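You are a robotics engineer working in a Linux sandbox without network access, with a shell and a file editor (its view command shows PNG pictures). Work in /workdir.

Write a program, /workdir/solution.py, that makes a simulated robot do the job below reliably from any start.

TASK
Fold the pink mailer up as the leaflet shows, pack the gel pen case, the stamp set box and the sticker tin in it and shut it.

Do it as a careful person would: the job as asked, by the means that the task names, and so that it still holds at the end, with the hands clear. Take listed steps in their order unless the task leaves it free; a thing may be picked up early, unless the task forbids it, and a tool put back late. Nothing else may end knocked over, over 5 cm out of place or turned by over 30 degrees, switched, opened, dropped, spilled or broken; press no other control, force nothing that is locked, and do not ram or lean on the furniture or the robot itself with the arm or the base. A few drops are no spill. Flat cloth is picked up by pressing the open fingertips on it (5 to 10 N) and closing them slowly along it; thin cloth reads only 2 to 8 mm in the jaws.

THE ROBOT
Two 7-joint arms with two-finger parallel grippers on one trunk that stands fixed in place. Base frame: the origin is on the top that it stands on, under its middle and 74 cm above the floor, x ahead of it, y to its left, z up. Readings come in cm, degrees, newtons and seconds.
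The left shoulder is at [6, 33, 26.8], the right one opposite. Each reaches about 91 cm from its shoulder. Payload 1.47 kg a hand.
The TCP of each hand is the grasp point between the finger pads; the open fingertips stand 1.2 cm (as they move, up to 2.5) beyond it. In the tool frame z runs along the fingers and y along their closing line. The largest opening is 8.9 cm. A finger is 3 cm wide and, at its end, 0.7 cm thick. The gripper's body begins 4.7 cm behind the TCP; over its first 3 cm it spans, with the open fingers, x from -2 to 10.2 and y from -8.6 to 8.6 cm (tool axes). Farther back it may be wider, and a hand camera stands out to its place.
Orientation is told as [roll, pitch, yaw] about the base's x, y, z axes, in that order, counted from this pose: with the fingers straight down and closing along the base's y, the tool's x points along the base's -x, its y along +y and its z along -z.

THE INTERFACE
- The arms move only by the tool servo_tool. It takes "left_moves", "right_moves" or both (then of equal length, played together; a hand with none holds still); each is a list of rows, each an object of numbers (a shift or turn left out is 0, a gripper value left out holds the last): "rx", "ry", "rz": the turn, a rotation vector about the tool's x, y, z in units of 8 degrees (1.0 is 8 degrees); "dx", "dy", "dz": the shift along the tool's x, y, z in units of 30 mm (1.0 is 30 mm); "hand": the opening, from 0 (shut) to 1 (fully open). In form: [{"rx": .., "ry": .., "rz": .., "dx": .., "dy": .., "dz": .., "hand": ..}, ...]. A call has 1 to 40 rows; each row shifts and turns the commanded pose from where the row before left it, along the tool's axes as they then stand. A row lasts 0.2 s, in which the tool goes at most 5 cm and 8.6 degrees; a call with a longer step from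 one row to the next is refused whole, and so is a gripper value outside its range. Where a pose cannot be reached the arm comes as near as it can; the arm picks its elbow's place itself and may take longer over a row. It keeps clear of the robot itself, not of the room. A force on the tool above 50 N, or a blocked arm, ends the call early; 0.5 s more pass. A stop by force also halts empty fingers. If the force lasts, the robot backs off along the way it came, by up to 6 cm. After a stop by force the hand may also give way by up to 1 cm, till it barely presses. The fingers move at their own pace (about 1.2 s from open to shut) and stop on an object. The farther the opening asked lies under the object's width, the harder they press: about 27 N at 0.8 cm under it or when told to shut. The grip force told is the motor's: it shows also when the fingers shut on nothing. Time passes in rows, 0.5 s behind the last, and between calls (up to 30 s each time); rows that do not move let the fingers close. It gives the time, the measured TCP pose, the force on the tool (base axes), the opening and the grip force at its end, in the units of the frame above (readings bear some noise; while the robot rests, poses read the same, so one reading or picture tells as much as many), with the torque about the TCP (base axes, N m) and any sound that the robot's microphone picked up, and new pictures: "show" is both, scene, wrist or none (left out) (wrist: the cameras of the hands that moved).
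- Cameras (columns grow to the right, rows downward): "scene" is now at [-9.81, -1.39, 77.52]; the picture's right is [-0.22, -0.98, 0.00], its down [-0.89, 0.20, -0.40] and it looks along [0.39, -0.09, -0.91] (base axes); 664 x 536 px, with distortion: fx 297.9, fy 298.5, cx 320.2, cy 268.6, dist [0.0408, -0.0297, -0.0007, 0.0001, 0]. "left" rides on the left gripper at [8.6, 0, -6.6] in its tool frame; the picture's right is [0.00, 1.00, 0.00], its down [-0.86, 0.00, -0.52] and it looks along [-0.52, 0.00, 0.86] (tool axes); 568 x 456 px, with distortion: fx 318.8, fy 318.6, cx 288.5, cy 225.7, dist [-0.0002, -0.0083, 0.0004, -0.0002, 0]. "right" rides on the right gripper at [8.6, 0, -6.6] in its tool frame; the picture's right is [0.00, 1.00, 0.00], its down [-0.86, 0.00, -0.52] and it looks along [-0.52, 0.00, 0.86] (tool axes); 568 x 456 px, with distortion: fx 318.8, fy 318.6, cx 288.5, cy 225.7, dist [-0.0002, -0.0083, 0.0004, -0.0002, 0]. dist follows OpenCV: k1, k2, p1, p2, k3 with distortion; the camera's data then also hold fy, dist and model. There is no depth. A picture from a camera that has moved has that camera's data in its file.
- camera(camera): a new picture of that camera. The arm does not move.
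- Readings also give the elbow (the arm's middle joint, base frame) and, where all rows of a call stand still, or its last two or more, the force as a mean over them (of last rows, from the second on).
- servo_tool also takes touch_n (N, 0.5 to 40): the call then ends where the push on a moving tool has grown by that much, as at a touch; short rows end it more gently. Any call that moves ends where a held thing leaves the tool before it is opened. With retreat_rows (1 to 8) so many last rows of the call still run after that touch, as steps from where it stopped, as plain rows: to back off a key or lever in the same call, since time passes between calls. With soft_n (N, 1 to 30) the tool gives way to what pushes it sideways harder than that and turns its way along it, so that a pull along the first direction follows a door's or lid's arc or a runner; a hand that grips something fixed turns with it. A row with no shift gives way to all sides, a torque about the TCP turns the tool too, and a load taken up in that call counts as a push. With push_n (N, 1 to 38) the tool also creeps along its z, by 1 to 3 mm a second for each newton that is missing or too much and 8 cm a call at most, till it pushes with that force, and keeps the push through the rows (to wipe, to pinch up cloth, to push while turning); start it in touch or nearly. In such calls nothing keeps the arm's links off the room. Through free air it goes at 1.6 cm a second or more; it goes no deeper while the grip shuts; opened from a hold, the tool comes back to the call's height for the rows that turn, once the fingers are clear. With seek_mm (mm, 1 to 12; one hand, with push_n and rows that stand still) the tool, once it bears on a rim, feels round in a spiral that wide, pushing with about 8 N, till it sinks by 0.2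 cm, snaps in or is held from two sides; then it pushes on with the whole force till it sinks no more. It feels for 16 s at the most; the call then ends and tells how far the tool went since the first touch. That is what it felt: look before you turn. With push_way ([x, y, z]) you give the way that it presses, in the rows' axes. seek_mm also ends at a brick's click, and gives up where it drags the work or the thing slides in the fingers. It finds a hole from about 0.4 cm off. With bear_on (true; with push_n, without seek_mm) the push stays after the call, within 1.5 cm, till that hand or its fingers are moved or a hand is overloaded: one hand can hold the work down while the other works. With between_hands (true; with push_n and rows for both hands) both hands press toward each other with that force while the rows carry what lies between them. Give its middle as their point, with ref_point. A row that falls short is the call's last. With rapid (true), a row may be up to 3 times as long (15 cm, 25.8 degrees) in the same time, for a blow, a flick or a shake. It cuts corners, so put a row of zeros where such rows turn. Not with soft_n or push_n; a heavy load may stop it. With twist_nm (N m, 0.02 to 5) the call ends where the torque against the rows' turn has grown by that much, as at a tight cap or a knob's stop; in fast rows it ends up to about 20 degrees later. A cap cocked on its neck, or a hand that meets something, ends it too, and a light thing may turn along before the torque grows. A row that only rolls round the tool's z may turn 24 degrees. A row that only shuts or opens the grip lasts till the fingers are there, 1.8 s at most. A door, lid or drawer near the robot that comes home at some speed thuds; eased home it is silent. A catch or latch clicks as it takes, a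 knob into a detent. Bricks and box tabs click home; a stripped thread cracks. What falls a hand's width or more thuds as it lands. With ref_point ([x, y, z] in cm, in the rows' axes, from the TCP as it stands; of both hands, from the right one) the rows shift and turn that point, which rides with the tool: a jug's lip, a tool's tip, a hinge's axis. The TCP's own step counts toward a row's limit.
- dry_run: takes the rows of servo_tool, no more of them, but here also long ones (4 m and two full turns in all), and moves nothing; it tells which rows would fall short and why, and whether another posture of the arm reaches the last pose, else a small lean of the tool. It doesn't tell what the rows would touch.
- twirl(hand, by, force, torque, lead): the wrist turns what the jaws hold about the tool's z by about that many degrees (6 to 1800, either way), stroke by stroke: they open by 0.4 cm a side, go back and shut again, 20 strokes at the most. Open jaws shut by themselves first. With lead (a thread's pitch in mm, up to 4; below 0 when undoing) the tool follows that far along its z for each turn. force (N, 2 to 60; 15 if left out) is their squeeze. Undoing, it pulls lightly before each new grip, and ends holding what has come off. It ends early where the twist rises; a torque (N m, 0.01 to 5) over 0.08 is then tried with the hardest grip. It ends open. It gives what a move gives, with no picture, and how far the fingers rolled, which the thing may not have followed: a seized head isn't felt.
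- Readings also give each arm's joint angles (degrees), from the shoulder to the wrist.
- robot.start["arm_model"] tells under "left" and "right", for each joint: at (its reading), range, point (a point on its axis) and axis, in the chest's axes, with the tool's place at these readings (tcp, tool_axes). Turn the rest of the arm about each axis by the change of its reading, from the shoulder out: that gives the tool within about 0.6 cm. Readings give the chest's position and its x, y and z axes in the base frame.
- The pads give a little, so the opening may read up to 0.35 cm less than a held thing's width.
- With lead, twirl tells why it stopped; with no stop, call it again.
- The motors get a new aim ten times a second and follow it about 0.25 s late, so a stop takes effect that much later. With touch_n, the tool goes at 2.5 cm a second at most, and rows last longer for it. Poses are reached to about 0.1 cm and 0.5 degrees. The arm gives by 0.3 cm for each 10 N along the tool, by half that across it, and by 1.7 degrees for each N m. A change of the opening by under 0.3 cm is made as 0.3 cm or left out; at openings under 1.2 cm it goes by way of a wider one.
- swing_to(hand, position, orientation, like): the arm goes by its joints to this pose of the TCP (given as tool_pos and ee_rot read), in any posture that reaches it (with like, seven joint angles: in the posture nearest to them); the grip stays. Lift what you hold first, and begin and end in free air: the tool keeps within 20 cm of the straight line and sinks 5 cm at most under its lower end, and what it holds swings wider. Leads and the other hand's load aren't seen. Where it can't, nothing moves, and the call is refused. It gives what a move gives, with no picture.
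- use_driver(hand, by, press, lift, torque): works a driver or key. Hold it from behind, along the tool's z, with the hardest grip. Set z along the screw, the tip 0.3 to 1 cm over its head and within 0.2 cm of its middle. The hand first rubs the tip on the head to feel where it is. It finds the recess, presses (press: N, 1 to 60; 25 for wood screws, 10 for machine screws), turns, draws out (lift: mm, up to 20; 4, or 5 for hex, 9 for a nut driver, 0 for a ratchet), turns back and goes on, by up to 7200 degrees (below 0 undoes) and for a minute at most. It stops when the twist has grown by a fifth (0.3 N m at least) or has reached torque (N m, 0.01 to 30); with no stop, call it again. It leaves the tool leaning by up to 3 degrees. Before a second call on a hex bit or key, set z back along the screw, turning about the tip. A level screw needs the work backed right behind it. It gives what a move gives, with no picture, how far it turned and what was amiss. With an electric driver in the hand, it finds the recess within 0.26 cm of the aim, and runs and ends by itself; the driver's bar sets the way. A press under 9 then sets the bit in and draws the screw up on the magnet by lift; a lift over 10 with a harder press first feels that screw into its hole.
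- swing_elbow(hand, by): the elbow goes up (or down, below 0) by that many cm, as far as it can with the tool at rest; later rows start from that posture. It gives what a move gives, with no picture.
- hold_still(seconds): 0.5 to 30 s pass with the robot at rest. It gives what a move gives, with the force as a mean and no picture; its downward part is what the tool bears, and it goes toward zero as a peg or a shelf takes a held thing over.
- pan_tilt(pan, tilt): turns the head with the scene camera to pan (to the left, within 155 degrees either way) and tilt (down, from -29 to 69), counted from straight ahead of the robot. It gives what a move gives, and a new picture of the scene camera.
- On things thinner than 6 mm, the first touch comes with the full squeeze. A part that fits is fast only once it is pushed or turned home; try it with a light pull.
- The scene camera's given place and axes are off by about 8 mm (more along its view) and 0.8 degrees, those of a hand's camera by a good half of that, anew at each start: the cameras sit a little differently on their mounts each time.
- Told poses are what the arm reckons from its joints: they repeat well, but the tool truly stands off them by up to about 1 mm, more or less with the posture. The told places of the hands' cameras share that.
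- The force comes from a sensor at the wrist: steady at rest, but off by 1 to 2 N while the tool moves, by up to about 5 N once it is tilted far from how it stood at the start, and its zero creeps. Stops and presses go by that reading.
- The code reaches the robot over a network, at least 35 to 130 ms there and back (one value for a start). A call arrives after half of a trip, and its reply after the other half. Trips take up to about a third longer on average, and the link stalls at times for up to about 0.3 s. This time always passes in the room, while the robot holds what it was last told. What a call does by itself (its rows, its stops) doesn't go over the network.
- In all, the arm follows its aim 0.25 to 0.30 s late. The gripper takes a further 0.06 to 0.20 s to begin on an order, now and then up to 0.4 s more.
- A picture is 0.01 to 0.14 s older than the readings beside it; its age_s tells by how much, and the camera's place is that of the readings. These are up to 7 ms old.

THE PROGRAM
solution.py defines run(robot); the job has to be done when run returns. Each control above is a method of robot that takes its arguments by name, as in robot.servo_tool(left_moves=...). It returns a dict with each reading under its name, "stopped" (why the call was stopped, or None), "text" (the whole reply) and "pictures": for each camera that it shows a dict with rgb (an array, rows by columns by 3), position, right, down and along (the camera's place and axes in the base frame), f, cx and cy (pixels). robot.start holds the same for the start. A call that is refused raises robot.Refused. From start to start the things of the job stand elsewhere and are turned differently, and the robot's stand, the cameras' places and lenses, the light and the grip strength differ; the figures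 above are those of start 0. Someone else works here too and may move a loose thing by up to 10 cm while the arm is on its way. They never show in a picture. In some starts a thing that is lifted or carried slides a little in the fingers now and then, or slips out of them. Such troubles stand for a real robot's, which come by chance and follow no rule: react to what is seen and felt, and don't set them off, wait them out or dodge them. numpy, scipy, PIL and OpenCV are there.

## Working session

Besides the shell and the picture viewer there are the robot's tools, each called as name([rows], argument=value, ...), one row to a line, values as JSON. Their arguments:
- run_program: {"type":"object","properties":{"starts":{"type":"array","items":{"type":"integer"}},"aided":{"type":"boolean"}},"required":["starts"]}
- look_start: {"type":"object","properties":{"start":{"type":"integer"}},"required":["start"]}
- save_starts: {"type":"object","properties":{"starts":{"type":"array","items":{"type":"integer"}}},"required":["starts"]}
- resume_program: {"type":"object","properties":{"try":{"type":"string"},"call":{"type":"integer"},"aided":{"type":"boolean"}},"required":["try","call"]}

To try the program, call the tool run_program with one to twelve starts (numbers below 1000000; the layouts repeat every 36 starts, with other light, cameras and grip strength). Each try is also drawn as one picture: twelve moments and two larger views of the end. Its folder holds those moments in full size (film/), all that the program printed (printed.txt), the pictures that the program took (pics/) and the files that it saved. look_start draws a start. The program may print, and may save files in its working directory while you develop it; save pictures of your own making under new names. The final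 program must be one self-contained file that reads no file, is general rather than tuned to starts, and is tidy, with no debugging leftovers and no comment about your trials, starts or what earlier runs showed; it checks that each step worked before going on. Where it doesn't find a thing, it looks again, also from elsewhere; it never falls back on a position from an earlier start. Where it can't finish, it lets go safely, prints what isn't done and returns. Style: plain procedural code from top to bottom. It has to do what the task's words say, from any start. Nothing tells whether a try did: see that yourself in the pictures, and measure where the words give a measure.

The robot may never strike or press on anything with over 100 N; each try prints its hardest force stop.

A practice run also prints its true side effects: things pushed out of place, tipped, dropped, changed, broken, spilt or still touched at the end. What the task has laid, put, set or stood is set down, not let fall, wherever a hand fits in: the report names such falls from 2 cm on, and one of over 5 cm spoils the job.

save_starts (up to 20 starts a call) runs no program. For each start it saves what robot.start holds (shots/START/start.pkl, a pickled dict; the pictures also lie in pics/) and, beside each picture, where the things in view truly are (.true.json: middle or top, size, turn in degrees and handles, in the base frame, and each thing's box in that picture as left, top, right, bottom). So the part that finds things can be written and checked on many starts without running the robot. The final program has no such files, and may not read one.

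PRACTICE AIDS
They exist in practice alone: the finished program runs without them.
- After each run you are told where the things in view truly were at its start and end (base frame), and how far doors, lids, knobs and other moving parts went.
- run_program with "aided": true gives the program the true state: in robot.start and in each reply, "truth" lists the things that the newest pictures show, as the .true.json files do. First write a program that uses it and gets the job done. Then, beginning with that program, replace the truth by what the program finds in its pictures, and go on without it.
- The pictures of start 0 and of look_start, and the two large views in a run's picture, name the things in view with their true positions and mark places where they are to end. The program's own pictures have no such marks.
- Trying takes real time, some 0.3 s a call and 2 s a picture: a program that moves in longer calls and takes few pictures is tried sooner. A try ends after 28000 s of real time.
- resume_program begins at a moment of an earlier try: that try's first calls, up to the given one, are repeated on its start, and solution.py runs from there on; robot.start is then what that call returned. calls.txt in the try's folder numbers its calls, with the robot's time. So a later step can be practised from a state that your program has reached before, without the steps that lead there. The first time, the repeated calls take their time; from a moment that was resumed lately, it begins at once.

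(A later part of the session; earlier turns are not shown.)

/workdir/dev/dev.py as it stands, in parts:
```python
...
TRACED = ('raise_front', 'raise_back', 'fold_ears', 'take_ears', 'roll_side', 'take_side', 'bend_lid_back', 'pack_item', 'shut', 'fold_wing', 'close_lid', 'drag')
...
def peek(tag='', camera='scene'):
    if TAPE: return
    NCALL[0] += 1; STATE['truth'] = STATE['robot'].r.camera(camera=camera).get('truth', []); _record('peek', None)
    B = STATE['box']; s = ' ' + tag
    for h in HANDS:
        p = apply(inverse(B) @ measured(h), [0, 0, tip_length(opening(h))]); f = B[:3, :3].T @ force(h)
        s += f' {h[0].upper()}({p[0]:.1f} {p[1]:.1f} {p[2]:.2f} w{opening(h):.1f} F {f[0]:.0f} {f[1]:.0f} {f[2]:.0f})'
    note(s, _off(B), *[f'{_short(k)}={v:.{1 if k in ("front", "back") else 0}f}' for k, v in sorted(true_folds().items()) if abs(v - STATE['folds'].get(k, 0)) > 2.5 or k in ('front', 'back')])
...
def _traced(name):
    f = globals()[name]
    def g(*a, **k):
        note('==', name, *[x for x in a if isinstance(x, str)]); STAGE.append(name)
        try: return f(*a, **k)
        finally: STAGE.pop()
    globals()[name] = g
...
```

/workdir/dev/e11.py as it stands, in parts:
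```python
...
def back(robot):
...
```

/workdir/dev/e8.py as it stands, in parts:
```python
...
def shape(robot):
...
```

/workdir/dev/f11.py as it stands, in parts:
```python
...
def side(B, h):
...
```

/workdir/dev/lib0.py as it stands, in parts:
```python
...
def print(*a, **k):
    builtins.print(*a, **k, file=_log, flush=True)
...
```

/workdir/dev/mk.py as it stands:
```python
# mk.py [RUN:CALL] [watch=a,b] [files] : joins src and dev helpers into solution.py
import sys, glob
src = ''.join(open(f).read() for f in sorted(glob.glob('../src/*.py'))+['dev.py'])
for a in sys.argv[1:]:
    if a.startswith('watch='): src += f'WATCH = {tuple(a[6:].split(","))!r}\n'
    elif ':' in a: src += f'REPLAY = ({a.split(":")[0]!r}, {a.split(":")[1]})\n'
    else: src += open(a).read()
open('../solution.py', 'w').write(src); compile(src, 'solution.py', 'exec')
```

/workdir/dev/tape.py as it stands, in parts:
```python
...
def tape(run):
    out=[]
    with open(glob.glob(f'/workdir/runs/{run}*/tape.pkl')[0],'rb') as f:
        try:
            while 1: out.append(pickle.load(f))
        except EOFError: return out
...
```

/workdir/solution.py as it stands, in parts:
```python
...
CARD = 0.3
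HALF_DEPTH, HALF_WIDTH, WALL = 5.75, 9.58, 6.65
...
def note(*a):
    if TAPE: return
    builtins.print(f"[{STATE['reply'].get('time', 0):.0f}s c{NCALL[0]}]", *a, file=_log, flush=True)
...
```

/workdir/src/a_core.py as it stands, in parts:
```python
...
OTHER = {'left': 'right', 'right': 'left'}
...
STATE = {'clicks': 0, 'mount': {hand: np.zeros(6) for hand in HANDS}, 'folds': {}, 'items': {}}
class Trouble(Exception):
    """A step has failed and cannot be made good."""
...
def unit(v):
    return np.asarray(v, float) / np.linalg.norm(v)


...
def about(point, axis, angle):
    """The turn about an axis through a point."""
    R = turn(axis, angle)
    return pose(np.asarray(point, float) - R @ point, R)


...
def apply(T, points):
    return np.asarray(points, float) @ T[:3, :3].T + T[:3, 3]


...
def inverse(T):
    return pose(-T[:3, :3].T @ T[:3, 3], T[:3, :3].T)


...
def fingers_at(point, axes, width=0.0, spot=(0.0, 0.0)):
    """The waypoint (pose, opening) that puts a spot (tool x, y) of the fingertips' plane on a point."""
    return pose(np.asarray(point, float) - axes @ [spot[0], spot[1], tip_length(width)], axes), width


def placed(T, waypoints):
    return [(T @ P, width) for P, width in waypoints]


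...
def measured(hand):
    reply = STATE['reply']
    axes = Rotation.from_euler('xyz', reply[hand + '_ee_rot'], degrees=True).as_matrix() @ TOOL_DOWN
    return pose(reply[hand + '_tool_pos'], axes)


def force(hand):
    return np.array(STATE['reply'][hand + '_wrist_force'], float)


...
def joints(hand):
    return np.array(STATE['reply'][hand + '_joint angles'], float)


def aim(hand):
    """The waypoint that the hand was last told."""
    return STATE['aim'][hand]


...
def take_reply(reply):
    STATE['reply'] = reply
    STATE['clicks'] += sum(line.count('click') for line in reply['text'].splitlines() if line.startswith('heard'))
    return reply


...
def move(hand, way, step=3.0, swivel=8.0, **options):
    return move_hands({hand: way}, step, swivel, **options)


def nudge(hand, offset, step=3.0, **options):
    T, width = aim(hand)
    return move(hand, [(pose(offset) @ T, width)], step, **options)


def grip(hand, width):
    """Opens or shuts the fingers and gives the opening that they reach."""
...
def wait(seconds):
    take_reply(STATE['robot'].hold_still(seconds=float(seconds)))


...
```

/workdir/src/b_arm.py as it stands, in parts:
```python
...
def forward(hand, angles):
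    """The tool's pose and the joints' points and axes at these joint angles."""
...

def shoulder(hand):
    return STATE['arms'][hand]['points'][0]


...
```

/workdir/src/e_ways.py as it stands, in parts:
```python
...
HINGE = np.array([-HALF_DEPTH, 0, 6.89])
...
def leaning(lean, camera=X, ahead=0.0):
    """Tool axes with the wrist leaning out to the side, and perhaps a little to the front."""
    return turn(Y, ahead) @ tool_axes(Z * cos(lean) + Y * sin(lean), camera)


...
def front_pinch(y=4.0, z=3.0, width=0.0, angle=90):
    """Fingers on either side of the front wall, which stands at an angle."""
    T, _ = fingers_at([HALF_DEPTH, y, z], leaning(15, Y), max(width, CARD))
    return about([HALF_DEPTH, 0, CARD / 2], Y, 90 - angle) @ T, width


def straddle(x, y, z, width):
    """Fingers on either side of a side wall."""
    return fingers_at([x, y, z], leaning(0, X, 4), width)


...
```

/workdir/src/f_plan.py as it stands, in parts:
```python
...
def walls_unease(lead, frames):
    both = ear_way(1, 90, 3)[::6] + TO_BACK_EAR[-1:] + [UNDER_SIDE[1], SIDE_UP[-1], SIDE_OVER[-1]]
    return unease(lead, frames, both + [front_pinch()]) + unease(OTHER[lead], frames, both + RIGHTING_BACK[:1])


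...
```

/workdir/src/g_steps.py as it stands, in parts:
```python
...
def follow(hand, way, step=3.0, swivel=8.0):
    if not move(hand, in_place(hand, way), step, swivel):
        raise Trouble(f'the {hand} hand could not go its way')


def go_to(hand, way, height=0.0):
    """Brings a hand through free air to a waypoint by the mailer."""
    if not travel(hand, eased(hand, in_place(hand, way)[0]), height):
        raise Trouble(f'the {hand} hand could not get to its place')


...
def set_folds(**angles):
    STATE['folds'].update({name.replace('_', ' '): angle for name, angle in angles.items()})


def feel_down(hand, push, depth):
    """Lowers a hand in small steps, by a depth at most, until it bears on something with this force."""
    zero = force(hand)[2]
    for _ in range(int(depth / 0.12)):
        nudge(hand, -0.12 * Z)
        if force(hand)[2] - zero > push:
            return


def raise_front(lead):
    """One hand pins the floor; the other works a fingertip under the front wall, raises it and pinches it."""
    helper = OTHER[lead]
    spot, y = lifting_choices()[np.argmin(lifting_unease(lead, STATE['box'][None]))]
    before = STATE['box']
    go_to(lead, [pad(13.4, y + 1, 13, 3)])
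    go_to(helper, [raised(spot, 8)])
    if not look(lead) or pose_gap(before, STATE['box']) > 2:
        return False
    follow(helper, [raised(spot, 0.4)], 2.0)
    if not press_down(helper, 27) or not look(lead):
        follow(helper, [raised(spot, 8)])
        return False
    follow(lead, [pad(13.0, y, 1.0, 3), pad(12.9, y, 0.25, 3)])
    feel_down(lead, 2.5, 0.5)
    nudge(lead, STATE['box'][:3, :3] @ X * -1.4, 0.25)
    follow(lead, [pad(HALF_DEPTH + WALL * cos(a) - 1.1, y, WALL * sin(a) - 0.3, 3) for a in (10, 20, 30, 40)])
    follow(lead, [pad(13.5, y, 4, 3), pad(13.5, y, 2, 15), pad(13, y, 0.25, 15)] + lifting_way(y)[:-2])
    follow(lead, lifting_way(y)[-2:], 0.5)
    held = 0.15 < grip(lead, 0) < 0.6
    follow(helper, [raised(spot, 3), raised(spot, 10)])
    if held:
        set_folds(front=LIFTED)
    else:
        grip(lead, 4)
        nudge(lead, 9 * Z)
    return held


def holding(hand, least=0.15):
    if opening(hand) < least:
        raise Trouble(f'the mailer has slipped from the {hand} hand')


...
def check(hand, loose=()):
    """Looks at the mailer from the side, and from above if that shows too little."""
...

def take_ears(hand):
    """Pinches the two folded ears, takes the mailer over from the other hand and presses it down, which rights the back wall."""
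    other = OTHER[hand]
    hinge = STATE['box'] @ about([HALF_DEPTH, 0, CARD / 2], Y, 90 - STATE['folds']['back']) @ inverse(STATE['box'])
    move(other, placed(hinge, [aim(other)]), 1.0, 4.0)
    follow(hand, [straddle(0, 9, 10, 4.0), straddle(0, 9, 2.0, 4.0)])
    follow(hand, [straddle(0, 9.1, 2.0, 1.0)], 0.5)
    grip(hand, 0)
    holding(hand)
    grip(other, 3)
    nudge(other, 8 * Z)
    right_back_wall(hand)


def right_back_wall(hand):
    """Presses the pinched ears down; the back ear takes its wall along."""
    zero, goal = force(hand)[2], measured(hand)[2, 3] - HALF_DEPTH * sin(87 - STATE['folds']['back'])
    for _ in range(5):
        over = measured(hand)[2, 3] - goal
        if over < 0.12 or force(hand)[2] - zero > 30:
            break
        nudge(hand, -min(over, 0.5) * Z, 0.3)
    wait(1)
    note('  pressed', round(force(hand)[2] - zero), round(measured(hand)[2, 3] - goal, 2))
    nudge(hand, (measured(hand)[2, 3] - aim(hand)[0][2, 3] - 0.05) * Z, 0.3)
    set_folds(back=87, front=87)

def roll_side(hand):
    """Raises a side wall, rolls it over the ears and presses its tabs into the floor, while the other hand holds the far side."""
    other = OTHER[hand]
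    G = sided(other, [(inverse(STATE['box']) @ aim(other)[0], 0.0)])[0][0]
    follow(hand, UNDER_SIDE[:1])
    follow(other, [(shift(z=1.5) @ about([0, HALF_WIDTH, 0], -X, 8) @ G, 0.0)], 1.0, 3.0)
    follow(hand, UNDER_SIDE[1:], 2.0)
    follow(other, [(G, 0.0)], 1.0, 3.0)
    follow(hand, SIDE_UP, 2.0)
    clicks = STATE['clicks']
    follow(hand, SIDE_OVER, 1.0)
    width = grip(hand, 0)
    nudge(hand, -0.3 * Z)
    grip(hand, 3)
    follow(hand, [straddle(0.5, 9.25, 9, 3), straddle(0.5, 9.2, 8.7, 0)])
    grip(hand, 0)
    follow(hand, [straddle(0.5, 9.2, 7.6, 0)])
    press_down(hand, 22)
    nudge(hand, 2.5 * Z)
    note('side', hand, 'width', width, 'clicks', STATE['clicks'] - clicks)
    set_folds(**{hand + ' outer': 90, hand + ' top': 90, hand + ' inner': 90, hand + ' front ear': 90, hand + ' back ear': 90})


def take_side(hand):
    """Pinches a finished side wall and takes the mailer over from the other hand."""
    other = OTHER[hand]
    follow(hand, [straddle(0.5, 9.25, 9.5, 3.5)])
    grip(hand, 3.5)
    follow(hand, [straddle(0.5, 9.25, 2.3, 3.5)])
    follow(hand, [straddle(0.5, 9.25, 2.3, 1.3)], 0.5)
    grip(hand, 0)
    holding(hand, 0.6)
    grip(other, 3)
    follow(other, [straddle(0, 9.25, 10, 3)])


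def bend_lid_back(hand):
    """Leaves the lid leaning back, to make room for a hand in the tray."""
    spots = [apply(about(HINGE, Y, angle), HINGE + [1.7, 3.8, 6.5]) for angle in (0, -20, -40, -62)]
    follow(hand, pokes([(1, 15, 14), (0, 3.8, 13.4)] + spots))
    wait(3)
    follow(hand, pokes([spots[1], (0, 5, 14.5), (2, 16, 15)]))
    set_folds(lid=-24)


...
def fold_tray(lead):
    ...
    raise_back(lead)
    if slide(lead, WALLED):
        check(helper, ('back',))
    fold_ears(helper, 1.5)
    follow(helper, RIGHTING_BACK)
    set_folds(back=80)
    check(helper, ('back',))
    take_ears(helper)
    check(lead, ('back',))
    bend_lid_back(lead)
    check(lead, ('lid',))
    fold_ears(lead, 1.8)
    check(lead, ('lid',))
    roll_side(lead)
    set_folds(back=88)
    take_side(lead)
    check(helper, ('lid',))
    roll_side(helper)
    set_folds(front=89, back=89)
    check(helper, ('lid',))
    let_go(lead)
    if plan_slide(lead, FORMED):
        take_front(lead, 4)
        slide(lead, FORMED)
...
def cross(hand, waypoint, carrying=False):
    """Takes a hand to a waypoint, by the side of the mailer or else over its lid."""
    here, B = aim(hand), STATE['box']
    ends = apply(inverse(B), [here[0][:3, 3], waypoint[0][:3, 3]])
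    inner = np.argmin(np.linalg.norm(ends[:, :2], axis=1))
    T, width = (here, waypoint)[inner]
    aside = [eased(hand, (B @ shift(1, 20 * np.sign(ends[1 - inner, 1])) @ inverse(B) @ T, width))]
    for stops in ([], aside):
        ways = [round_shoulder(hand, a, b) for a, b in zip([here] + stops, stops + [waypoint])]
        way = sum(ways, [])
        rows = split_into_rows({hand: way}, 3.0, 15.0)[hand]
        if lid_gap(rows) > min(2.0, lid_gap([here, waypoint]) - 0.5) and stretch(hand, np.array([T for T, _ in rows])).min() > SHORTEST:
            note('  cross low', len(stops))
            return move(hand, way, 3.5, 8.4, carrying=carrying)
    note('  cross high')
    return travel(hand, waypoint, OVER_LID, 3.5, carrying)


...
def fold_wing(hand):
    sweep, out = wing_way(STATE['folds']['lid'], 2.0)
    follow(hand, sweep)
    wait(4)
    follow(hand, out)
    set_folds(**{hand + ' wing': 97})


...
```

```bash
cd /workdir; ls v | head -50; ls v | grep -i leaf; ls pics | head; cat dev/sh.py; cat dev/tape.py; cat dev/q0.py
```

```text
a.png
b.png
import pickle, cv2, numpy as np, glob
def load(run):
    out=[]
    for d in sorted(glob.glob(f'/workdir/runs/{run}*')):
        try:
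            with open(d+'/shots.pkl','rb') as f:
                while 1:
                    s=pickle.load(f); s['rgb']=cv2.imdecode(np.frombuffer(s['png'],np.uint8),1); s['run']=d.split('/')[-1]; out.append(s)
        except (EOFError,FileNotFoundError): pass
    return out
def sheet(ims,cols,sc=1.0,path='/workdir/v/a.png'):
    ims=[cv2.resize(np.ascontiguousarray(i),None,fx=sc,fy=sc,interpolation=cv2.INTER_AREA) for i in ims]
    while len(ims)%cols: ims.append(ims[0]*0)
    cv2.imwrite(path,np.vstack([np.hstack(ims[k:k+cols]) for k in range(0,len(ims),cols)])[...,::-1])
import pickle,sys,glob,numpy as np
def tape(run):
    out=[]
    with open(glob.glob(f'/workdir/runs/{run}*/tape.pkl')[0],'rb') as f:
        try:
            while 1: out.append(pickle.load(f))
        except EOFError: return out
if __name__=='__main__':
    T=tape(sys.argv[1]); h=sys.argv[2]; last=None
    for k,(n,r) in enumerate(T):
        if isinstance(r,dict) and int(sys.argv[3])<=k<=int(sys.argv[4]) and h+'_joint angles' in r:
            j=np.round(r[h+'_joint angles']).astype(int)
            if last is None or np.abs(j-last).max()>int(sys.argv[5]): print(k,n[:5],round(r['time']),j,np.round(r[h+'_tool_pos']),np.round(r[h+'_elbow'])); last=j
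from off import *
import pickle, lay
def setup(i):
    st=pickle.load(open(f'../shots/{i}/start.pkl','rb')); STATE['reply']=st; load_arms(st); STATE['mount']['scene']=np.zeros(6)
    p=prepared(dict(st['pictures']['scene'],hand='scene',balls=np.vstack([robot_balls(h)*[1,1,1,1.25] for h in HANDS]+[[[-7,0,z,6] for z in range(0,60,4)]])))
    T=lay.things(i); m=T['pink mailer']; B=flat_pose(*m['centre'][:2],m['yaw']%180-90)
    STATE['items']={n:flat_pose(*T[n]['centre'][:2],T[n]['yaw'],BOARD) for n in ITEMS}
    map_room([p],B)
    # truth for the board, caddy
    cells=plane(MAP_CORNER,MAP_SIZE,1.0,0.0); S=STATE['items']['stamp set box']; q=apply(inverse(S),cells); mask=(abs(q[...,0])<8.3)&(abs(q[...,1])<13.3)
    STATE['room']['low']=ndimage.distance_transform_edt(~mask)-ndimage.distance_transform_edt(mask)
    mask=np.zeros_like(mask); mask[0,0]=1
    for n in ('caddy','burnisher'):
        if n in T: q=apply(inverse(flat_pose(*T[n]['centre'][:2],T[n]['yaw'])),cells); mask|=(abs(q[...,0])<T[n]['size'][0]/2+.5)&(abs(q[...,1])<T[n]['size'][1]/2+.5)
    STATE['room']['tall']=ndimage.distance_transform_edt(~mask)-ndimage.distance_transform_edt(mask)
    return B
f=lambda B:f'({B[0,3]:3.0f} {B[1,3]:3.0f} {yaw_of(B):3.0f})'
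if __name__=='__main__':
  for i in map(int,sys.argv[1:]):
    B=setup(i); t=time.time(); lead='right' if B[1,3]<0 else 'left'
    out=f'{i:2d} {f(B)} lift '+' '.join(f'{h[0]}{lifting_unease(h,B[None]).min():.0f}/{lifting_unease(h,B[None]).argmin()}' for h in (lead,OTHER[lead]))
    for lying,fn in ((FLAT,lambda F:tipping_unease(lead,F).min(0)),(WALLED,lambda F:walls_unease(lead,F)),(FORMED,lambda F:closing_unease(lead,F))):
        STATE['box']=B; path=plan_slide(lead,lying); B=path[-1] if path else B
        out+=f" | {f(B) if path else '     stay    '} p{STATE['planned'][0]:4.1f} u{fn(B[None])[0]:3.0f} c{crowding(B[None],lying)[0]:3.0f}"
    print(out,f'{time.time()-t:.0f}s',flush=True)
```

```bash
cd /workdir; python3 -c "
import cv2
im=cv2.imread('runs/055_start5/film/11_540s.png'); print(im.shape)
h,w=im.shape[:2]
c=im[int(h*.66):,int(w*.45):]
c=cv2.rotate(cv2.resize(c,None,fx=3.2,fy=3.2,interpolation=cv2.INTER_CUBIC),cv2.ROTATE_180)
cv2.imwrite('v/a.png',c)"
```

```text
(400, 640, 3)
```

View /workdir/v/a.png

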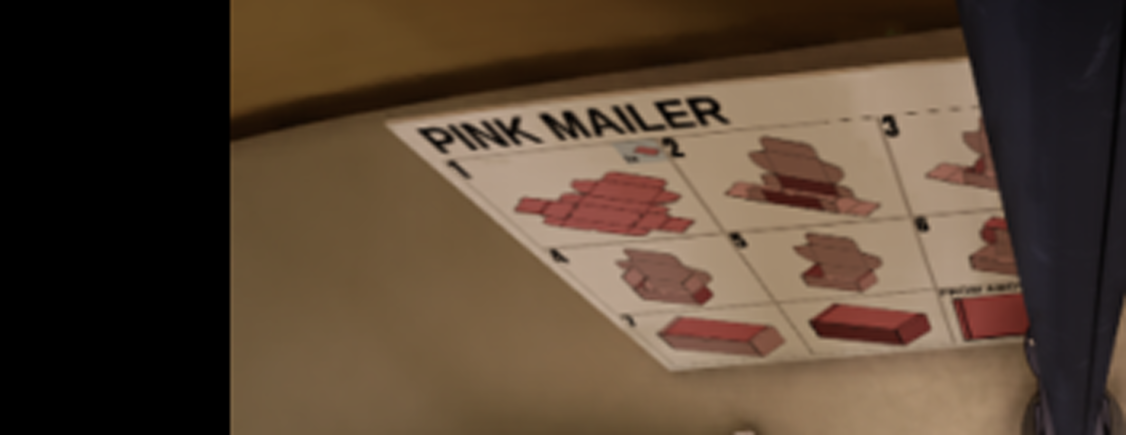

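```bash
cd /workdir/dev; cat > x1.py <<'E'
def right_back_wall(hand):
    peek('start')
    for k in range(12):
        nudge(hand, -0.2 * Z); peek()
        if force(hand)[2] > 36: break
    for k in range(8):
        nudge(hand, 0.2 * Z); peek()
    raise Trouble('end')
E
sed -n 60,80p ../runs/055_start8/calls.txt | cut -c1-150; python3 mk.py 055_start8:64 x1.py
```

```text
60 127.0 s hold_still
61 129.4 s servo_tool
62 134.1 s servo_tool
63 135.7 s servo_tool
64 135.8 s camera
65 137.0 s servo_tool
66 139.4 s servo_tool
67 140.7 s servo_tool
68 142.3 s servo_tool
69 143.6 s servo_tool
70 144.8 s servo_tool
71 145.8 s servo_tool
72 146.6 s servo_tool
73 147.3 s servo_tool
74 148.1 s servo_tool
75 148.9 s servo_tool
76 150.4 s hold_still
77 151.4 s servo_tool
78 155.2 s servo_tool
79 155.2 s camera
80 158.5 s servo_tool
```

resume_program(try="055_start8", call=64, aided=true)

```text
start 8: the program ran to its end; ended at 176 s after 47 calls; force stops 0; side effects: order box right front ear is still touched; order box right back ear is still touched; picture: runs/058_start8/film.png
truly, at the start (base frame, cm): pink mailer middle [29.1, -21.7, 0.2], turned 73.0 degrees; gel pen case middle [24.7, 10.6, 1.4], turned 154.0 degrees; pink mailer inside top [28.8, -21.6, 0.3], turned 73.0 degrees; stamp set box middle [28.4, 18.3, 1.5], turned 154.0 degrees; sticker tin middle [32.1, 25.9, 1.4], turned 154.0 degrees; order board middle [28.4, 18.3, 0.3], turned 154.0 degrees; pink mailer right inner wall middle [35.0, -2.4, 0.2], turned to 0.0 degrees (shut 90.0, open 0.0); pink mailer right wall top middle [34.0, -5.8, 0.2], turned to 0.0 degrees (shut 90.0, open 0.0); pink mailer front wall middle [37.8, -24.4, 0.2], turned to 0.0 degrees (shut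 90.0, open 0.0); pink mailer right front ear middle [41.1, -13.1, 0.2], turned to -0.0 degrees (shut 90.0, open 0.0); pink mailer right outer wall middle [32.9, -9.3, 0.2], turned to -0.0 degrees (shut 90.0, open 0.0); pink mailer back wall middle [20.4, -19.1, 0.2], turned to -0.0 degrees (shut 90.0, open 0.0); pink mailer right back ear middle [24.0, -7.8, 0.2], turned to 0.0 degrees (shut 90.0, open 0.0); pink mailer left front ear middle [34.3, -35.6, 0.2], turned to -0.0 degrees (shut 90.0, open 0.0); pink mailer left outer wall middle [25.4, -34.1, 0.2], turned to -0.0 degrees (shut 90.0, open 0.0); pink mailer left back ear middle [17.1, -30.4, 0.2], turned to 0.0 degrees (shut 90.0, open 0.0)
truly, at the end (base frame, cm): pink mailer middle [39.9, -16.1, 0.8], turned 86.0 degrees; gel pen case middle [24.7, 10.6, 1.4], turned 154.0 degrees; pink mailer inside top [39.5, -16.1, 1.0], turned 86.0 degrees; stamp set box middle [28.4, 18.3, 1.5], turned 154.0 degrees; pink mailer right front ear middle [43.7, -7.2, 4.0], turned to 90.1 degrees (shut 90.0, open 0.0); pink mailer right back ear middle [37.4, -6.7, 4.1], turned to 90.1 degrees (shut 90.0, open 0.0); pink mailer right outer wall middle [40.9, -3.2, 0.9], turned to 0.0 degrees (shut 90.0, open 0.0); pink mailer right wall top middle [41.2, 0.5, 1.0], turned to 0.0 degrees (shut 90.0, open 0.0); pink mailer front wall middle [45.5, -16.6, 4.1], turned to 92.0 degrees (shut 90.0, open 0.0); pink mailer back wall middle [34.1, -15.7, 4.2], turned to 89.9 degrees (shut 90.0, open 0.0); pink mailer right inner wall middle [41.4, 4.1, 1.0], turned to -0.0 degrees (shut 90.0, open 0.0); pink mailer right lid wing middle [35.1, -4.9, 13.2], turned to 1.4 degrees (shut 90.0, open 0.0); pink mailer left front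 ear middle [44.6, -28.3, 4.0], turned to -0.0 degrees (shut 90.0, open 0.0); pink mailer lid middle [34.2, -15.8, 13.1], turned to 1.0 degrees (shut 90.0, open 0.0); pink mailer left lid wing middle [33.4, -26.7, 13.1], turned to 0.3 degrees (shut 90.0, open 0.0); pink mailer tuck flap middle [34.4, -15.8, 21.7], turned to -0.0 degrees (shut 90.0, open 0.0)
truly, parts that move: pink mailer right inner wall turns from 90 (shut) to 0 (open) degrees: 0 at the start, 0 to 0 on the way, -0 at the end; pink mailer right wall top turns from 90 (shut) to 0 (open) degrees: 0 at the start, 0 to 0 on the way, 0 at the end; pink mailer front wall turns from 90 (shut) to 0 (open) degrees: 0 at the start, -41.5 to 92.4 on the way, 92 at the end; pink mailer right front ear turns from 90 (shut) to 0 (open) degrees: -0 at the start, -0 to 164.7 on the way, 90.1 at the end; pink mailer right outer wall turns from 90 (shut) to 0 (open) degrees: -0 at the start, -0.3 to 0.7 on the way, 0 at the end; pink mailer back wall turns from 90 (shut) to 0 (open) degrees: -0 at the start, -0 to 136.8 on the way, 89.9 at the end; pink mailer right back ear turns from 90 (shut) to 0 (open) degrees: 0 at the start, 0 to 160.6 on the way, 90.1 at the end; pink mailer left front ear turns from 90 (shut) to 0 (open) degrees: -0 at the start, -0 to -0 on the way, -0 at the end
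Not done: end
```

```bash
cd /workdir; cat $(ls -d runs/* | tail -1)/log.txt
```

```text
--- live 64 135.7 135.8
[136s c64] look l ok 0.79 moved(-0.0 0.2 -0) back=81 | true (-0.1 -0.2 z0.4 y-0 t1) back=78
[136s c64] == take_ears left
[159s c71]  start L(0.0 9.0 1.91 w0.3 F 0 0 -0) R(6.1 -3.9 10.89 w3.0 F -0 0 -0) (0.1 -0.3 z0.5 y-0 t1) back=77.2 front=80.2
[160s c73]   L(0.0 9.0 1.75 w0.3 F 0 -0 -0) R(6.1 -3.9 10.92 w3.0 F -0 0 0) (0.1 -0.3 z0.3 y-0 t0) back=77.2 front=80.2
[161s c75]   L(0.1 9.0 1.54 w0.3 F 0 -0 1) R(6.1 -3.9 10.91 w3.0 F 0 0 0) (0.2 -0.2 z0.2 y-0 t0) back=77.2 front=80.2
[162s c77]   L(0.1 9.0 1.54 w0.3 F -1 1 4) R(6.1 -3.9 10.91 w3.0 F 0 0 0) (0.2 -0.2 z0.2 y1 t0) back=77.2 front=80.2
[163s c79]   L(0.1 8.9 1.52 w0.3 F -3 1 8) R(6.1 -3.9 10.92 w3.0 F 0 0 0) (0.2 -0.2 z0.2 y-0 t0) back=77.2 front=80.3
[163s c81]   L(0.1 8.9 1.52 w0.3 F -3 1 11) R(6.1 -3.9 10.92 w3.0 F 0 0 0) (0.2 -0.2 z0.2 y-0 t0) back=77.3 front=80.3
[164s c83]   L(0.1 8.8 1.49 w0.3 F -4 1 14) R(6.1 -3.9 10.92 w3.0 F 0 -0 0) (0.2 -0.2 z0.2 y-0 t0) back=77.7 front=80.7
[165s c85]   L(0.1 8.8 1.28 w0.3 F -4 1 13) R(6.1 -3.9 10.92 w3.0 F 0 0 0) (0.2 -0.2 z0.2 y-0 t0) back=80.0 front=82.7
[166s c87]   L(0.2 8.8 0.99 w0.3 F -3 1 12) R(6.1 -3.9 10.92 w3.0 F 0 0 0) (0.2 -0.2 z0.2 y-0 t0) back=83.3 front=85.7
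[167s c89]   L(0.2 8.9 0.75 w0.3 F -2 1 10) R(6.1 -3.9 10.92 w3.0 F 0 0 -0) (0.2 -0.2 z0.2 y-0 t0) back=86.3 front=88.6
[168s c91]   L(0.2 8.9 0.60 w0.3 F -0 1 10) R(6.1 -3.9 10.92 w3.0 F -0 0 0) (0.2 -0.2 z0.2 y-0 t0) back=88.1 front=90.4
[168s c93]   L(0.2 8.9 0.40 w0.3 F -1 1 11) R(6.1 -3.9 10.92 w3.0 F 0 0 0) (0.2 -0.2 z0.2 y-0 t0) back=90.1 front=92.2
[169s c95]   L(0.2 8.9 0.38 w0.3 F -3 3 15) R(6.1 -3.9 10.92 w3.0 F 0 0 0) (0.2 -0.2 z0.2 y-0 t0) back=90.2 front=92.4
[170s c97]   L(0.2 8.9 0.38 w0.3 F -0 1 10) R(6.1 -3.9 10.92 w3.0 F 0 0 0) (0.2 -0.2 z0.2 y-0 t0) back=90.2 front=92.4
[171s c99]   L(0.2 8.9 0.38 w0.3 F 2 -1 5) R(6.1 -3.9 10.92 w3.0 F 0 0 0) (0.2 -0.2 z0.2 y-0 t0) back=90.2 front=92.3
[172s c101]   L(0.1 8.9 0.39 w0.3 F 2 -0 3) R(6.1 -3.9 10.91 w3.0 F 0 0 0) (0.2 -0.2 z0.2 y1 t0) back=90.1 front=92.2
[172s c103]   L(0.1 9.0 0.41 w0.3 F 1 -1 2) R(6.1 -3.9 10.91 w3.0 F 0 0 -0) (0.0 -0.2 z0.2 y1 t0) back=90.0 front=92.1
[173s c105]   L(-0.1 9.0 0.43 w0.3 F 0 0 0) R(6.1 -3.9 10.91 w3.0 F -0 0 0) (-0.1 -0.2 z0.2 y1 t0) back=89.9 front=92.1
[174s c107]   L(0.0 9.0 0.71 w0.3 F 0 -0 -1) R(6.1 -3.9 10.91 w3.0 F 0 -0 0) (0.0 -0.2 z0.4 y-0 t0) back=89.9 front=92.0
[175s c109]   L(0.0 9.0 0.92 w0.3 F 0 -0 -0) R(6.1 -3.9 10.91 w3.0 F 0 0 0) (0.0 -0.2 z0.6 y1 t0) back=89.9 front=92.0
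[176s c111]   L(0.0 9.0 1.17 w0.3 F 0 -0 -1) R(6.1 -3.9 10.91 w3.0 F 0 0 0) (0.1 -0.3 z0.8 y1 t0) back=89.9 front=92.0
[176s c111] TROUBLE end
```

```bash
cd /workdir/dev; python3 tape.py 055_start2 right 0 140 22; echo;  python3 tape.py 055_start5 left 0 76 15; python3 - <<'E'
from tape import *
T=tape('055_start5')
for k in range(23,37):
    r=T[k][1]; print(k,T[k][0],np.round(r['left_tool_pos'],2),np.round(r['left_wrist_force']),np.round(r['left_joint angles']),np.round(r['right_tool_pos'],1),np.round(r['right_wrist_force']))
print(T[0][1]['arm_model']['left']['range'])
E
```

```text
0 start 0 [  13    4   16  102   -1   75 -151] [50. -9. 30.] [ 12. -30.  56.]
4 swing 11 [ -6 -37  -1 113   1  89  -6] [ 37. -36.  47.] [ -8. -32.  53.]
8 servo 18 [ -5 -43  -1 129   3  56  -7] [ 44. -36.  47.] [-10. -32.  52.]
10 servo 23 [ 10  -3  -7 118  21  79 -38] [ 45. -22.  24.] [ 10. -33.  56.]
12 servo 29 [  21  -32   -9  140    9   77 -114] [ 33. -23.  26.] [ -4. -38.  54.]
14 servo 33 [ 10  -4  -6 120  21  79 -38] [ 45. -22.  24.] [  9. -33.  56.]
20 servo 45 [ 18  -3  16 134   1  51  89] [ 40. -10.  14.] [  9. -30.  56.]
32 servo 57 [ 20  15  15 140  -8  28  97] [39. -9.  1.] [ 17. -28.  54.]
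36 servo 64 [ 12   8  16 139  14  50  74] [ 35. -13.   5.] [ 14. -30.  55.]
42 servo 80 [ 10   6  11 145  29  25  91] [ 44. -16.   6.] [ 14. -31.  55.]
50 servo 90 [ 17 -45  19 167  29  46 110] [ 29. -15.  17.] [-11. -36.  51.]
55 servo 112 [  8   6  13 145  30  26  91] [ 44. -16.   5.] [ 14. -31.  55.]
71 servo 151 [  6   2   9 131  22  54  99] [ 45. -16.  13.] [ 12. -32.  56.]
77 servo 160 [  2 -21 -10 138  24  65 -11] [ 42. -30.  24.] [  0. -34.  56.]
79 servo 165 [  50  -85 -100  180  -62   44   40] [ 27. -16.  13.] [ -9. -59.  29.]
81 servo 171 [ 60 -93 -86 151 -44  65  29] [ 38. -30.  16.] [ -4. -61.  26.]
84 servo 176 [  80  -91 -112  151  -72   39   40] [ 40. -19.   5.] [  6. -63.  24.]
88 servo 190 [ 51 -96 -93 154 -50  67  25] [ 36. -31.  13.] [ -8. -59.  23.]
89 servo 193 [ 77 -74 -63 137 -42  77  45] [ 42. -30.  24.] [  4. -61.  37.]
91 servo 196 [ 51 -92 -85 146 -47  80  25] [ 35. -39.  13.] [ -8. -59.  26.]
96 servo 208 [107 -63 -89 147 -69  68  76] [ 38. -21.   5.] [ 19. -56.  40.]
138 servo 275 [176 -61 -93 102 -60  81  54] [35. 13. 14.] [ 32. -30.  41.]

0 start 0 [  37   15    7   96   -2   70 -136] [46. -5. 25.] [16. 25. 54.]
2 swing 6 [ -6 -37   0 113   1  89  -6] [37. 36. 47.] [-7. 32. 53.]
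6 servo 15 [ -5 -43  -1 129   4  56  -7] [45. 36. 47.] [-10.  32.  52.]
11 servo 28 [  7 -14  55 132  24  33  70] [ 28. -13.  24.] [ 1. 29. 56.]
16 servo 38 [ 18  19  65 104 -24  55  23] [ 22. -23.  26.] [16. 25. 54.]
18 servo 42 [  4 -15  58 132  27  34  67] [ 28. -13.  24.] [ 1. 29. 56.]
21 servo 49 [ 45  31  28 111 -72  16 159] [ 25. -28.  11.] [18. 18. 49.]
23 servo 51 [  33   48   43  106 -100   26  174] [ 25. -28.   3.] [24. 17. 43.]
40 servo 73 [ 21  44  60 109 -87  35 161] [ 25. -29.  12.] [25. 21. 46.]
44 servo 83 [-31  38 105 128 -56  47 126] [ 28. -13.  24.] [23. 38. 51.]
49 servo 93 [ 10  48  91  99 -58  73  42] [ 21. -23.  26.] [26. 24. 47.]
51 servo 96 [-30  38 104 127 -55  47 124] [ 28. -14.  24.] [23. 37. 51.]
54 servo 103 [ 24  44  56 109 -89  32 162] [ 24. -29.  11.] [25. 20. 46.]
64 servo 113 [  30   53   48  105 -105   30  174] [ 24. -29.   2.] [26. 17. 42.]
72 servo 126 [ 24  43  57 108 -85  33 159] [ 25. -29.  12.] [24. 20. 46.]
73 servo 132 [-30  36 103 127 -52  45 122] [ 28. -14.  24.] [23. 37. 51.]
74 servo 135 [-38  59  96 110 -49  62  67] [48. -3. 24.] [29. 44. 42.]
23 servo_tool [ 24.51 -28.29   2.97] [-1. -1. -0.] [  33.   48.   43.  106. -100.   26.  174.] [ 39.8 -33.2  14.5] [-0. -0. -0.]
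24 servo_tool [ 24.54 -28.34   2.55] [-2.  1.  4.] [  31.   50.   46.  106. -102.   29.  175.] [ 39.8 -33.2  14.5] [-0. -0. -0.]
25 servo_tool [ 24.54 -28.42   2.46] [-2.  4. 12.] [  29.   52.   48.  106. -104.   31.  175.] [ 39.8 -33.2  14.5] [-0. -0. -0.]
26 servo_tool [ 24.55 -28.48   2.44] [-2.  8. 19.] [  28.   54.   50.  106. -106.   32.  174.] [ 39.8 -33.2  14.5] [ 0. -0. -0.]
27 servo_tool [ 24.55 -28.48   2.43] [-2.  8. 22.] [  28.   54.   50.  106. -106.   32.  175.] [ 39.8 -33.2  14.5] [ 0. -0. -0.]
28 servo_tool [ 24.54 -28.5    2.43] [-2. 10. 26.] [  27.   54.   51.  106. -107.   33.  174.] [ 39.8 -33.2  14.5] [ 0. -0. -0.]Traceback (most recent call last):
  File "<stdin>", line 4, in <module>
KeyError: 'left_tool_pos'
```

```bash
cd /workdir/dev; python3 - <<'E'
from tape import *
T=tape('055_start5')
for k in list(range(28,39))+list(range(58,71)):
    r=T[k][1]
    if 'left_tool_pos' in r: print(k,T[k][0][:3],np.round(r['left_tool_pos'],2),np.round(r['left_wrist_force']),np.round(r['left_joint angles']),np.round(r['right_tool_pos'],1),np.round(r['right_wrist_force']))
print(T[0][1]['arm_model']['left']['range'])
E
```

```text
28 ser [ 24.54 -28.5    2.43] [-2. 10. 26.] [  27.   54.   51.  106. -107.   33.  174.] [ 39.8 -33.2  14.5] [ 0. -0. -0.]
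30 ser [ 24.55 -28.51   2.43] [-2.  9. 26.] [  27.   54.   51.  106. -107.   33.  174.] [ 39.  -32.7   1.8] [-0. -0. -0.]
31 ser [ 24.55 -28.51   2.43] [-2.  9. 26.] [  27.   54.   51.  106. -107.   33.  174.] [ 38.9 -32.7   1.6] [-0. -0. -0.]
32 ser [ 24.55 -28.52   2.43] [-2.  8. 25.] [  27.   54.   51.  106. -107.   33.  174.] [ 39.  -32.7   1.5] [-0.  0.  0.]
33 ser [ 24.55 -28.53   2.43] [-2.  9. 26.] [  27.   55.   51.  106. -107.   33.  174.] [ 39.  -32.7   1.5] [-1. -0.  2.]
34 ser [ 24.55 -28.53   2.43] [-2.  8. 26.] [  27.   55.   51.  106. -107.   33.  174.] [ 39.  -32.6   1.4] [-0.  0.  3.]
35 ser [ 24.47 -28.59   2.52] [-1.  1.  3.] [  27.   54.   51.  106. -107.   33.  174.] [ 38.3 -33.1   1.4] [0. 0. 0.]
36 ser [ 24.33 -28.68   2.54] [-3. -0.  3.] [  27.   54.   51.  106. -107.   33.  175.] [ 36.  -34.    5.4] [ 0. -0. -0.]
37 ser [ 24.36 -28.66   2.54] [-2.  0.  3.] [  27.   54.   51.  106. -107.   33.  175.] [ 33.9 -35.2   5.4] [ 0. -0. -0.]
38 ser [ 24.36 -28.66   2.54] [-2. -0.  3.] [  27.   54.   51.  106. -107.   33.  175.] [ 38.  -33.8   5.2] [-0. -0. -0.]
58 ser [ 24.33 -28.93   2.41] [-2.  3. 13.] [  30.   53.   48.  105. -104.   30.  174.] [ 39.6 -33.9  14.4] [ 0.  0. -0.]
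59 ser [ 24.33 -28.97   2.4 ] [-2.  6. 20.] [  30.   53.   48.  105. -104.   30.  174.] [ 39.6 -34.   14.4] [ 0.  0. -0.]
60 ser [ 24.33 -28.97   2.39] [-2.  8. 24.] [  30.   53.   48.  105. -104.   30.  174.] [ 39.6 -33.9  14.4] [ 0.  0. -0.]
62 ser [ 24.32 -28.99   2.42] [-2.  8. 24.] [  30.   53.   48.  105. -104.   30.  174.] [ 38.7 -33.6   1.7] [ 0.  0. -0.]
63 ser [ 24.32 -28.99   2.42] [-2.  8. 24.] [  30.   53.   48.  105. -104.   30.  174.] [ 38.7 -33.5   1.6] [-0.  0. -0.]
64 ser [ 24.32 -29.     2.42] [-2.  8. 23.] [  30.   53.   48.  105. -105.   30.  174.] [ 38.8 -33.5   1.5] [-1.  0.  2.]
65 ser [ 24.32 -29.     2.42] [-2.  8. 24.] [  30.   53.   48.  105. -105.   30.  174.] [ 38.8 -33.5   1.5] [-0.  0.  2.]
66 ser [ 24.32 -29.01   2.42] [-2.  8. 24.] [  30.   53.   48.  105. -105.   30.  174.] [ 38.9 -33.5   1.4] [0. 2. 4.]
67 ser [ 24.23 -29.11   2.4 ] [-3.  5. 22.] [  30.   53.   48.  105. -105.   30.  174.] [ 38.  -34.1   1.5] [ 8.  1. -0.]
68 ser [ 24.09 -29.19   2.38] [-4.  4. 22.] [  30.   53.   48.  105. -105.   30.  174.] [ 36.3 -34.8   5.7] [ 8. -0.  1.]
69 ser [ 24.   -29.27   2.4 ] [-5.  2. 21.] [  30.   53.   48.  105. -105.   30.  174.] [ 33.9 -35.9   5.6] [4. 2. 1.]
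70 ser [ 24.15 -29.27   2.4 ] [-4.  1. 20.] [  30.   53.   48.  105. -105.   30.  174.] [ 37.3 -34.7   5.4] [-8. -1.  8.]
[[-175.0, 175.0], [-116.0, 118.0], [-175.0, 175.0], [-3.0, 181.0], [-175.0, 175.0], [-95.0, 178.0], [-175.0, 175.0]]
```

```bash
cd /workdir/src; python3 - <<'E'
import re
def sub(f, a, b, n=1):
    s=open(f).read(); assert s.count(a)>=1, (f,a); assert n!=1 or s.count(a)==1,(f,a,s.count(a)); open(f,'w').write(s.replace(a,b))
def fn(f, name, new):
    s=open(f).read(); m=re.search(r'^def '+name+r'\(.*?(?=^\S|\Z)', s[s.index('def '+name+'('):], re.S|re.M)
    i=s.index('def '+name+'('); rest=s[i:]; j=re.search(r'\n\n\n(?=\S)|\n*\Z', rest).start()
    open(f,'w').write(s[:i]+new.strip('\n')+rest[j:])
open('../dev/ed.py','w').write('''import re, os
os.chdir('/workdir/src')
def sub(f, a, b, n=1):
    s=open(f).read(); assert s.count(a)>=1, (f,a); assert n!=1 or s.count(a)==1,(f,a,s.count(a)); open(f,'w').write(s.replace(a,b))
def fn(f, name, new):
    s=open(f).read(); i=s.index('def '+name+'('); rest=s[i:]; j=re.search(r'\\n\\n\\n(?=\\S)|\\n*\\Z', rest).start()
    open(f,'w').write(s[:i]+new.strip('\\n')+(rest[j:] if new.strip() else rest[j:].lstrip('\\n')))
A,B,D,E,F,G='a_core.py','b_arm.py','d_sight.py','e_ways.py','f_plan.py','g_steps.py'
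''')
fn('e_ways.py','pokes','''
def pokes(points, lean=52, ahead=0.0):
    """Shut fingers that come in from the side."""
    return [fingers_at(point, leaning(lean, X, ahead)) for point in points]
''')
fn('e_ways.py','wing_way','''
def wing_way(lid):
    """Round a wing of the lid, which leans forward by an angle, folding it in; and the way out again.
    The push begins low down and far out, where it bends the wing's crease sooner than the lid's."""
    sweep = [(7, 19, 5.6), (-3.6, 19, 2.7), (-3.6, 12.5, 2.7), (0, 12.5, 2.7), (1.8, 11.7, 2.9), (3.2, 10.5, 3.8), (4.6, 8.6, 5.0),
             (4.8, 6.3, 5.6), (3.6, 4.6, 5.6), (2.0, 3.8, 5.6)]
    out = [(5.7, 4.5, 5.6), (8.2, 7, 5.6), (8.7, 17, 5.6)]
    return [pokes(apply(about(HINGE, Y, lid), HINGE + part)) for part in (sweep, out)]


def bending_way():
    """Against the lid's inside, bending it back."""
    spots = [apply(about(HINGE, Y, angle), HINGE + [1.7, 3.8, 6.5]) for angle in (0, -20, -40, -62)]
    return pokes([(1, 15, 14), (0, 3.8, 13.4)] + spots, ahead=18)
''')
sub('f_plan.py',"both + [front_pinch()])","both + [front_pinch(), bending_way()[-1]])")
sub('b_arm.py','''def shoulder(hand):''','''def lift_elbow(hand):
    """Brings an elbow that has drifted sideways up again."""
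    _, points, _ = forward(hand, joints(hand))
    if abs(unit(np.cross(Z, points[5] - points[0])) @ (points[3] - points[0])) > 16:
        take_reply(STATE['robot'].swing_elbow(hand=hand, by=30.0))
        note('elbow lifted', hand, joints(hand).round())


def shoulder(hand):''')
G='g_steps.py'
sub(G,'''    """Brings a hand through free air to a waypoint by the mailer."""
''','''    """Brings a hand through free air to a waypoint by the mailer."""
    lift_elbow(hand)
''')
fn(G,'take_ears','''
def take_ears(hand):
    """Pinches the two folded ears and takes the mailer over from the other hand. The front wall is first made to lean
    like the back wall; pressing the ears down then rights both."""
    other, angle = OTHER[hand], np.clip(STATE['folds']['back'], 77.5, 79.5)
    hinge = STATE['box'] @ about([HALF_DEPTH, 0, CARD / 2], Y, 90 - angle) @ inverse(STATE['box'])
    move(other, placed(hinge, [aim(other)]), 1.0, 4.0)
    follow(hand, [straddle(0, 9, 10, 4.0), straddle(0, 9, 2.0, 4.0)])
    follow(hand, [straddle(0, 9.1, 2.0, 1.0)], 0.5)
    grip(hand, 0)
    holding(hand)
    grip(other, 3)
    nudge(other, 8 * Z)
    zero = force(hand)[2]
    feel_down(hand, 4, 1.6, 0.2)
    goal = measured(hand)[2, 3] - 0.085 * (89 - angle)
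    for _ in range(12):
        over = measured(hand)[2, 3] - goal
        if over < 0.1 or force(hand)[2] - zero > 25:
            break
        nudge(hand, -np.clip(over - 0.15, 0.1, 0.3) * Z)
    note('  pressed', round(force(hand)[2] - zero), round(measured(hand)[2, 3] - goal, 2), round(measured(hand)[2, 3] - 2.4, 2))
    nudge(hand, (measured(hand)[2, 3] - aim(hand)[0][2, 3] - 0.05) * Z, 0.3)
    set_folds(back=88, front=88)
''')
s=open(G).read(); i=s.index('def right_back_wall'); j=s.index('def roll_side'); open(G,'w').write(s[:i]+s[j:])
fn(G,'feel_down','''
def feel_down(hand, push, depth, step):
    """Lowers a hand step by step, by a depth at most, until it bears on something with this force."""
    zero = force(hand)[2]
    for _ in range(int(depth / step)):
        nudge(hand, -step * Z)
        if force(hand)[2] - zero > push:
            return
''')
sub(G,'feel_down(lead, 2.5, 0.5)','feel_down(lead, 2.5, 0.5, 0.12)')
fn(G,'bend_lid_back','''
def bend_lid_back(hand):
    """Leaves the lid leaning back, to make room for a hand in the tray."""
    follow(hand, bending_way())
    wait(3)
    follow(hand, bending_way()[3:4] + pokes([(0, 5, 14.5), (2, 16, 15)]))
    set_folds(lid=-21)
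''')
sub(G,'''    check(lead, ('back',))
    bend_lid_back''','''    check(lead)
    bend_lid_back''')
sub(G,'''    set_folds(back=88)
    take_side''','''    take_side''')
sub(G,'''            return move(hand, way, 3.5, 8.4, carrying=carrying)
''','''            if move(hand, way, 3.5, 8.4, carrying=carrying) or STATE['reply']['stopped']:
                return not STATE['reply']['stopped']
            break
''')
sub(G,'''    here, B = aim(hand), STATE['box']
''','''    lift_elbow(hand)
    here, B = aim(hand), STATE['box']
''')
sub(G,"wing_way(STATE['folds']['lid'], 2.0)","wing_way(STATE['folds']['lid'])")
E
cd ../dev; cat > x1.py <<'E'
def fold_wing(hand):
    sweep, out = wing_way(STATE['folds']['lid'])
    for w in sweep:
        follow(hand, [w]); peek()
    wait(4); peek()
    follow(hand, out); peek()
    set_folds(**{hand + ' wing': 97})
    if hand == 'right':
        check(hand, ('lid', hand + ' wing')); raise Trouble('end')
_shut = shut
def shut(lead):
    TAPE.clear(); _shut(lead)
E
python3 - <<'E'
# old source for replay
s=open('/workdir/runs/055_start37/solution.py').read()
print(len(s), 'REPLAY = (' in s)
E
```

```text
73003 False
```

```bash
cd /workdir/dev; cat > mk.py <<'E'
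# mk.py [RUN:CALL] [watch=a,b] [old=f,g] [files] : joins src and dev helpers into solution.py
# old=f,g : keep the replayed run's own source, and take only these functions from src
import sys, glob, re
new = ''.join(open(f).read() for f in sorted(glob.glob('../src/*.py')))
src = new + open('dev.py').read()
for a in sys.argv[1:]:
    if a.startswith('watch='): src += f'WATCH = {tuple(a[6:].split(","))!r}\n'
    elif a.startswith('old='):
        tail = src[src.rindex('REPLAY = ('):]
        src = open(glob.glob(f'../runs/{run}*/solution.py')[0]).read() + tail
        for n in a[4:].split(','):
            r = new[new.index(f'def {n}('):]; src += '\n' + r[:re.search(r'\n\n\n(?=\S)|\n*\Z', r).start()] + f'\nif {n!r} in TRACED: _traced({n!r})\n'
    elif ':' in a: run = a.split(':')[0]; src += f'REPLAY = ({run!r}, {a.split(":")[1]})\n'
    else: src += open(a).read()
open('../solution.py', 'w').write(src); compile(src, 'solution.py', 'exec')
E
cat > x1.py <<'E'
def fold_wing(hand):
    sweep, out = wing_way(STATE['folds']['lid'])
    follow(hand, sweep[:2])
    for w in sweep[2:]:
        follow(hand, [w]); peek()
    wait(4); peek()
    follow(hand, out); peek()
    set_folds(**{hand + ' wing': 97})
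    if hand == 'right':
        check(hand, ('lid', hand + ' wing')); raise Trouble('end')
E
python3 mk.py 055_start37:203 old=wing_way x1.py
```

```text
(no output)
```

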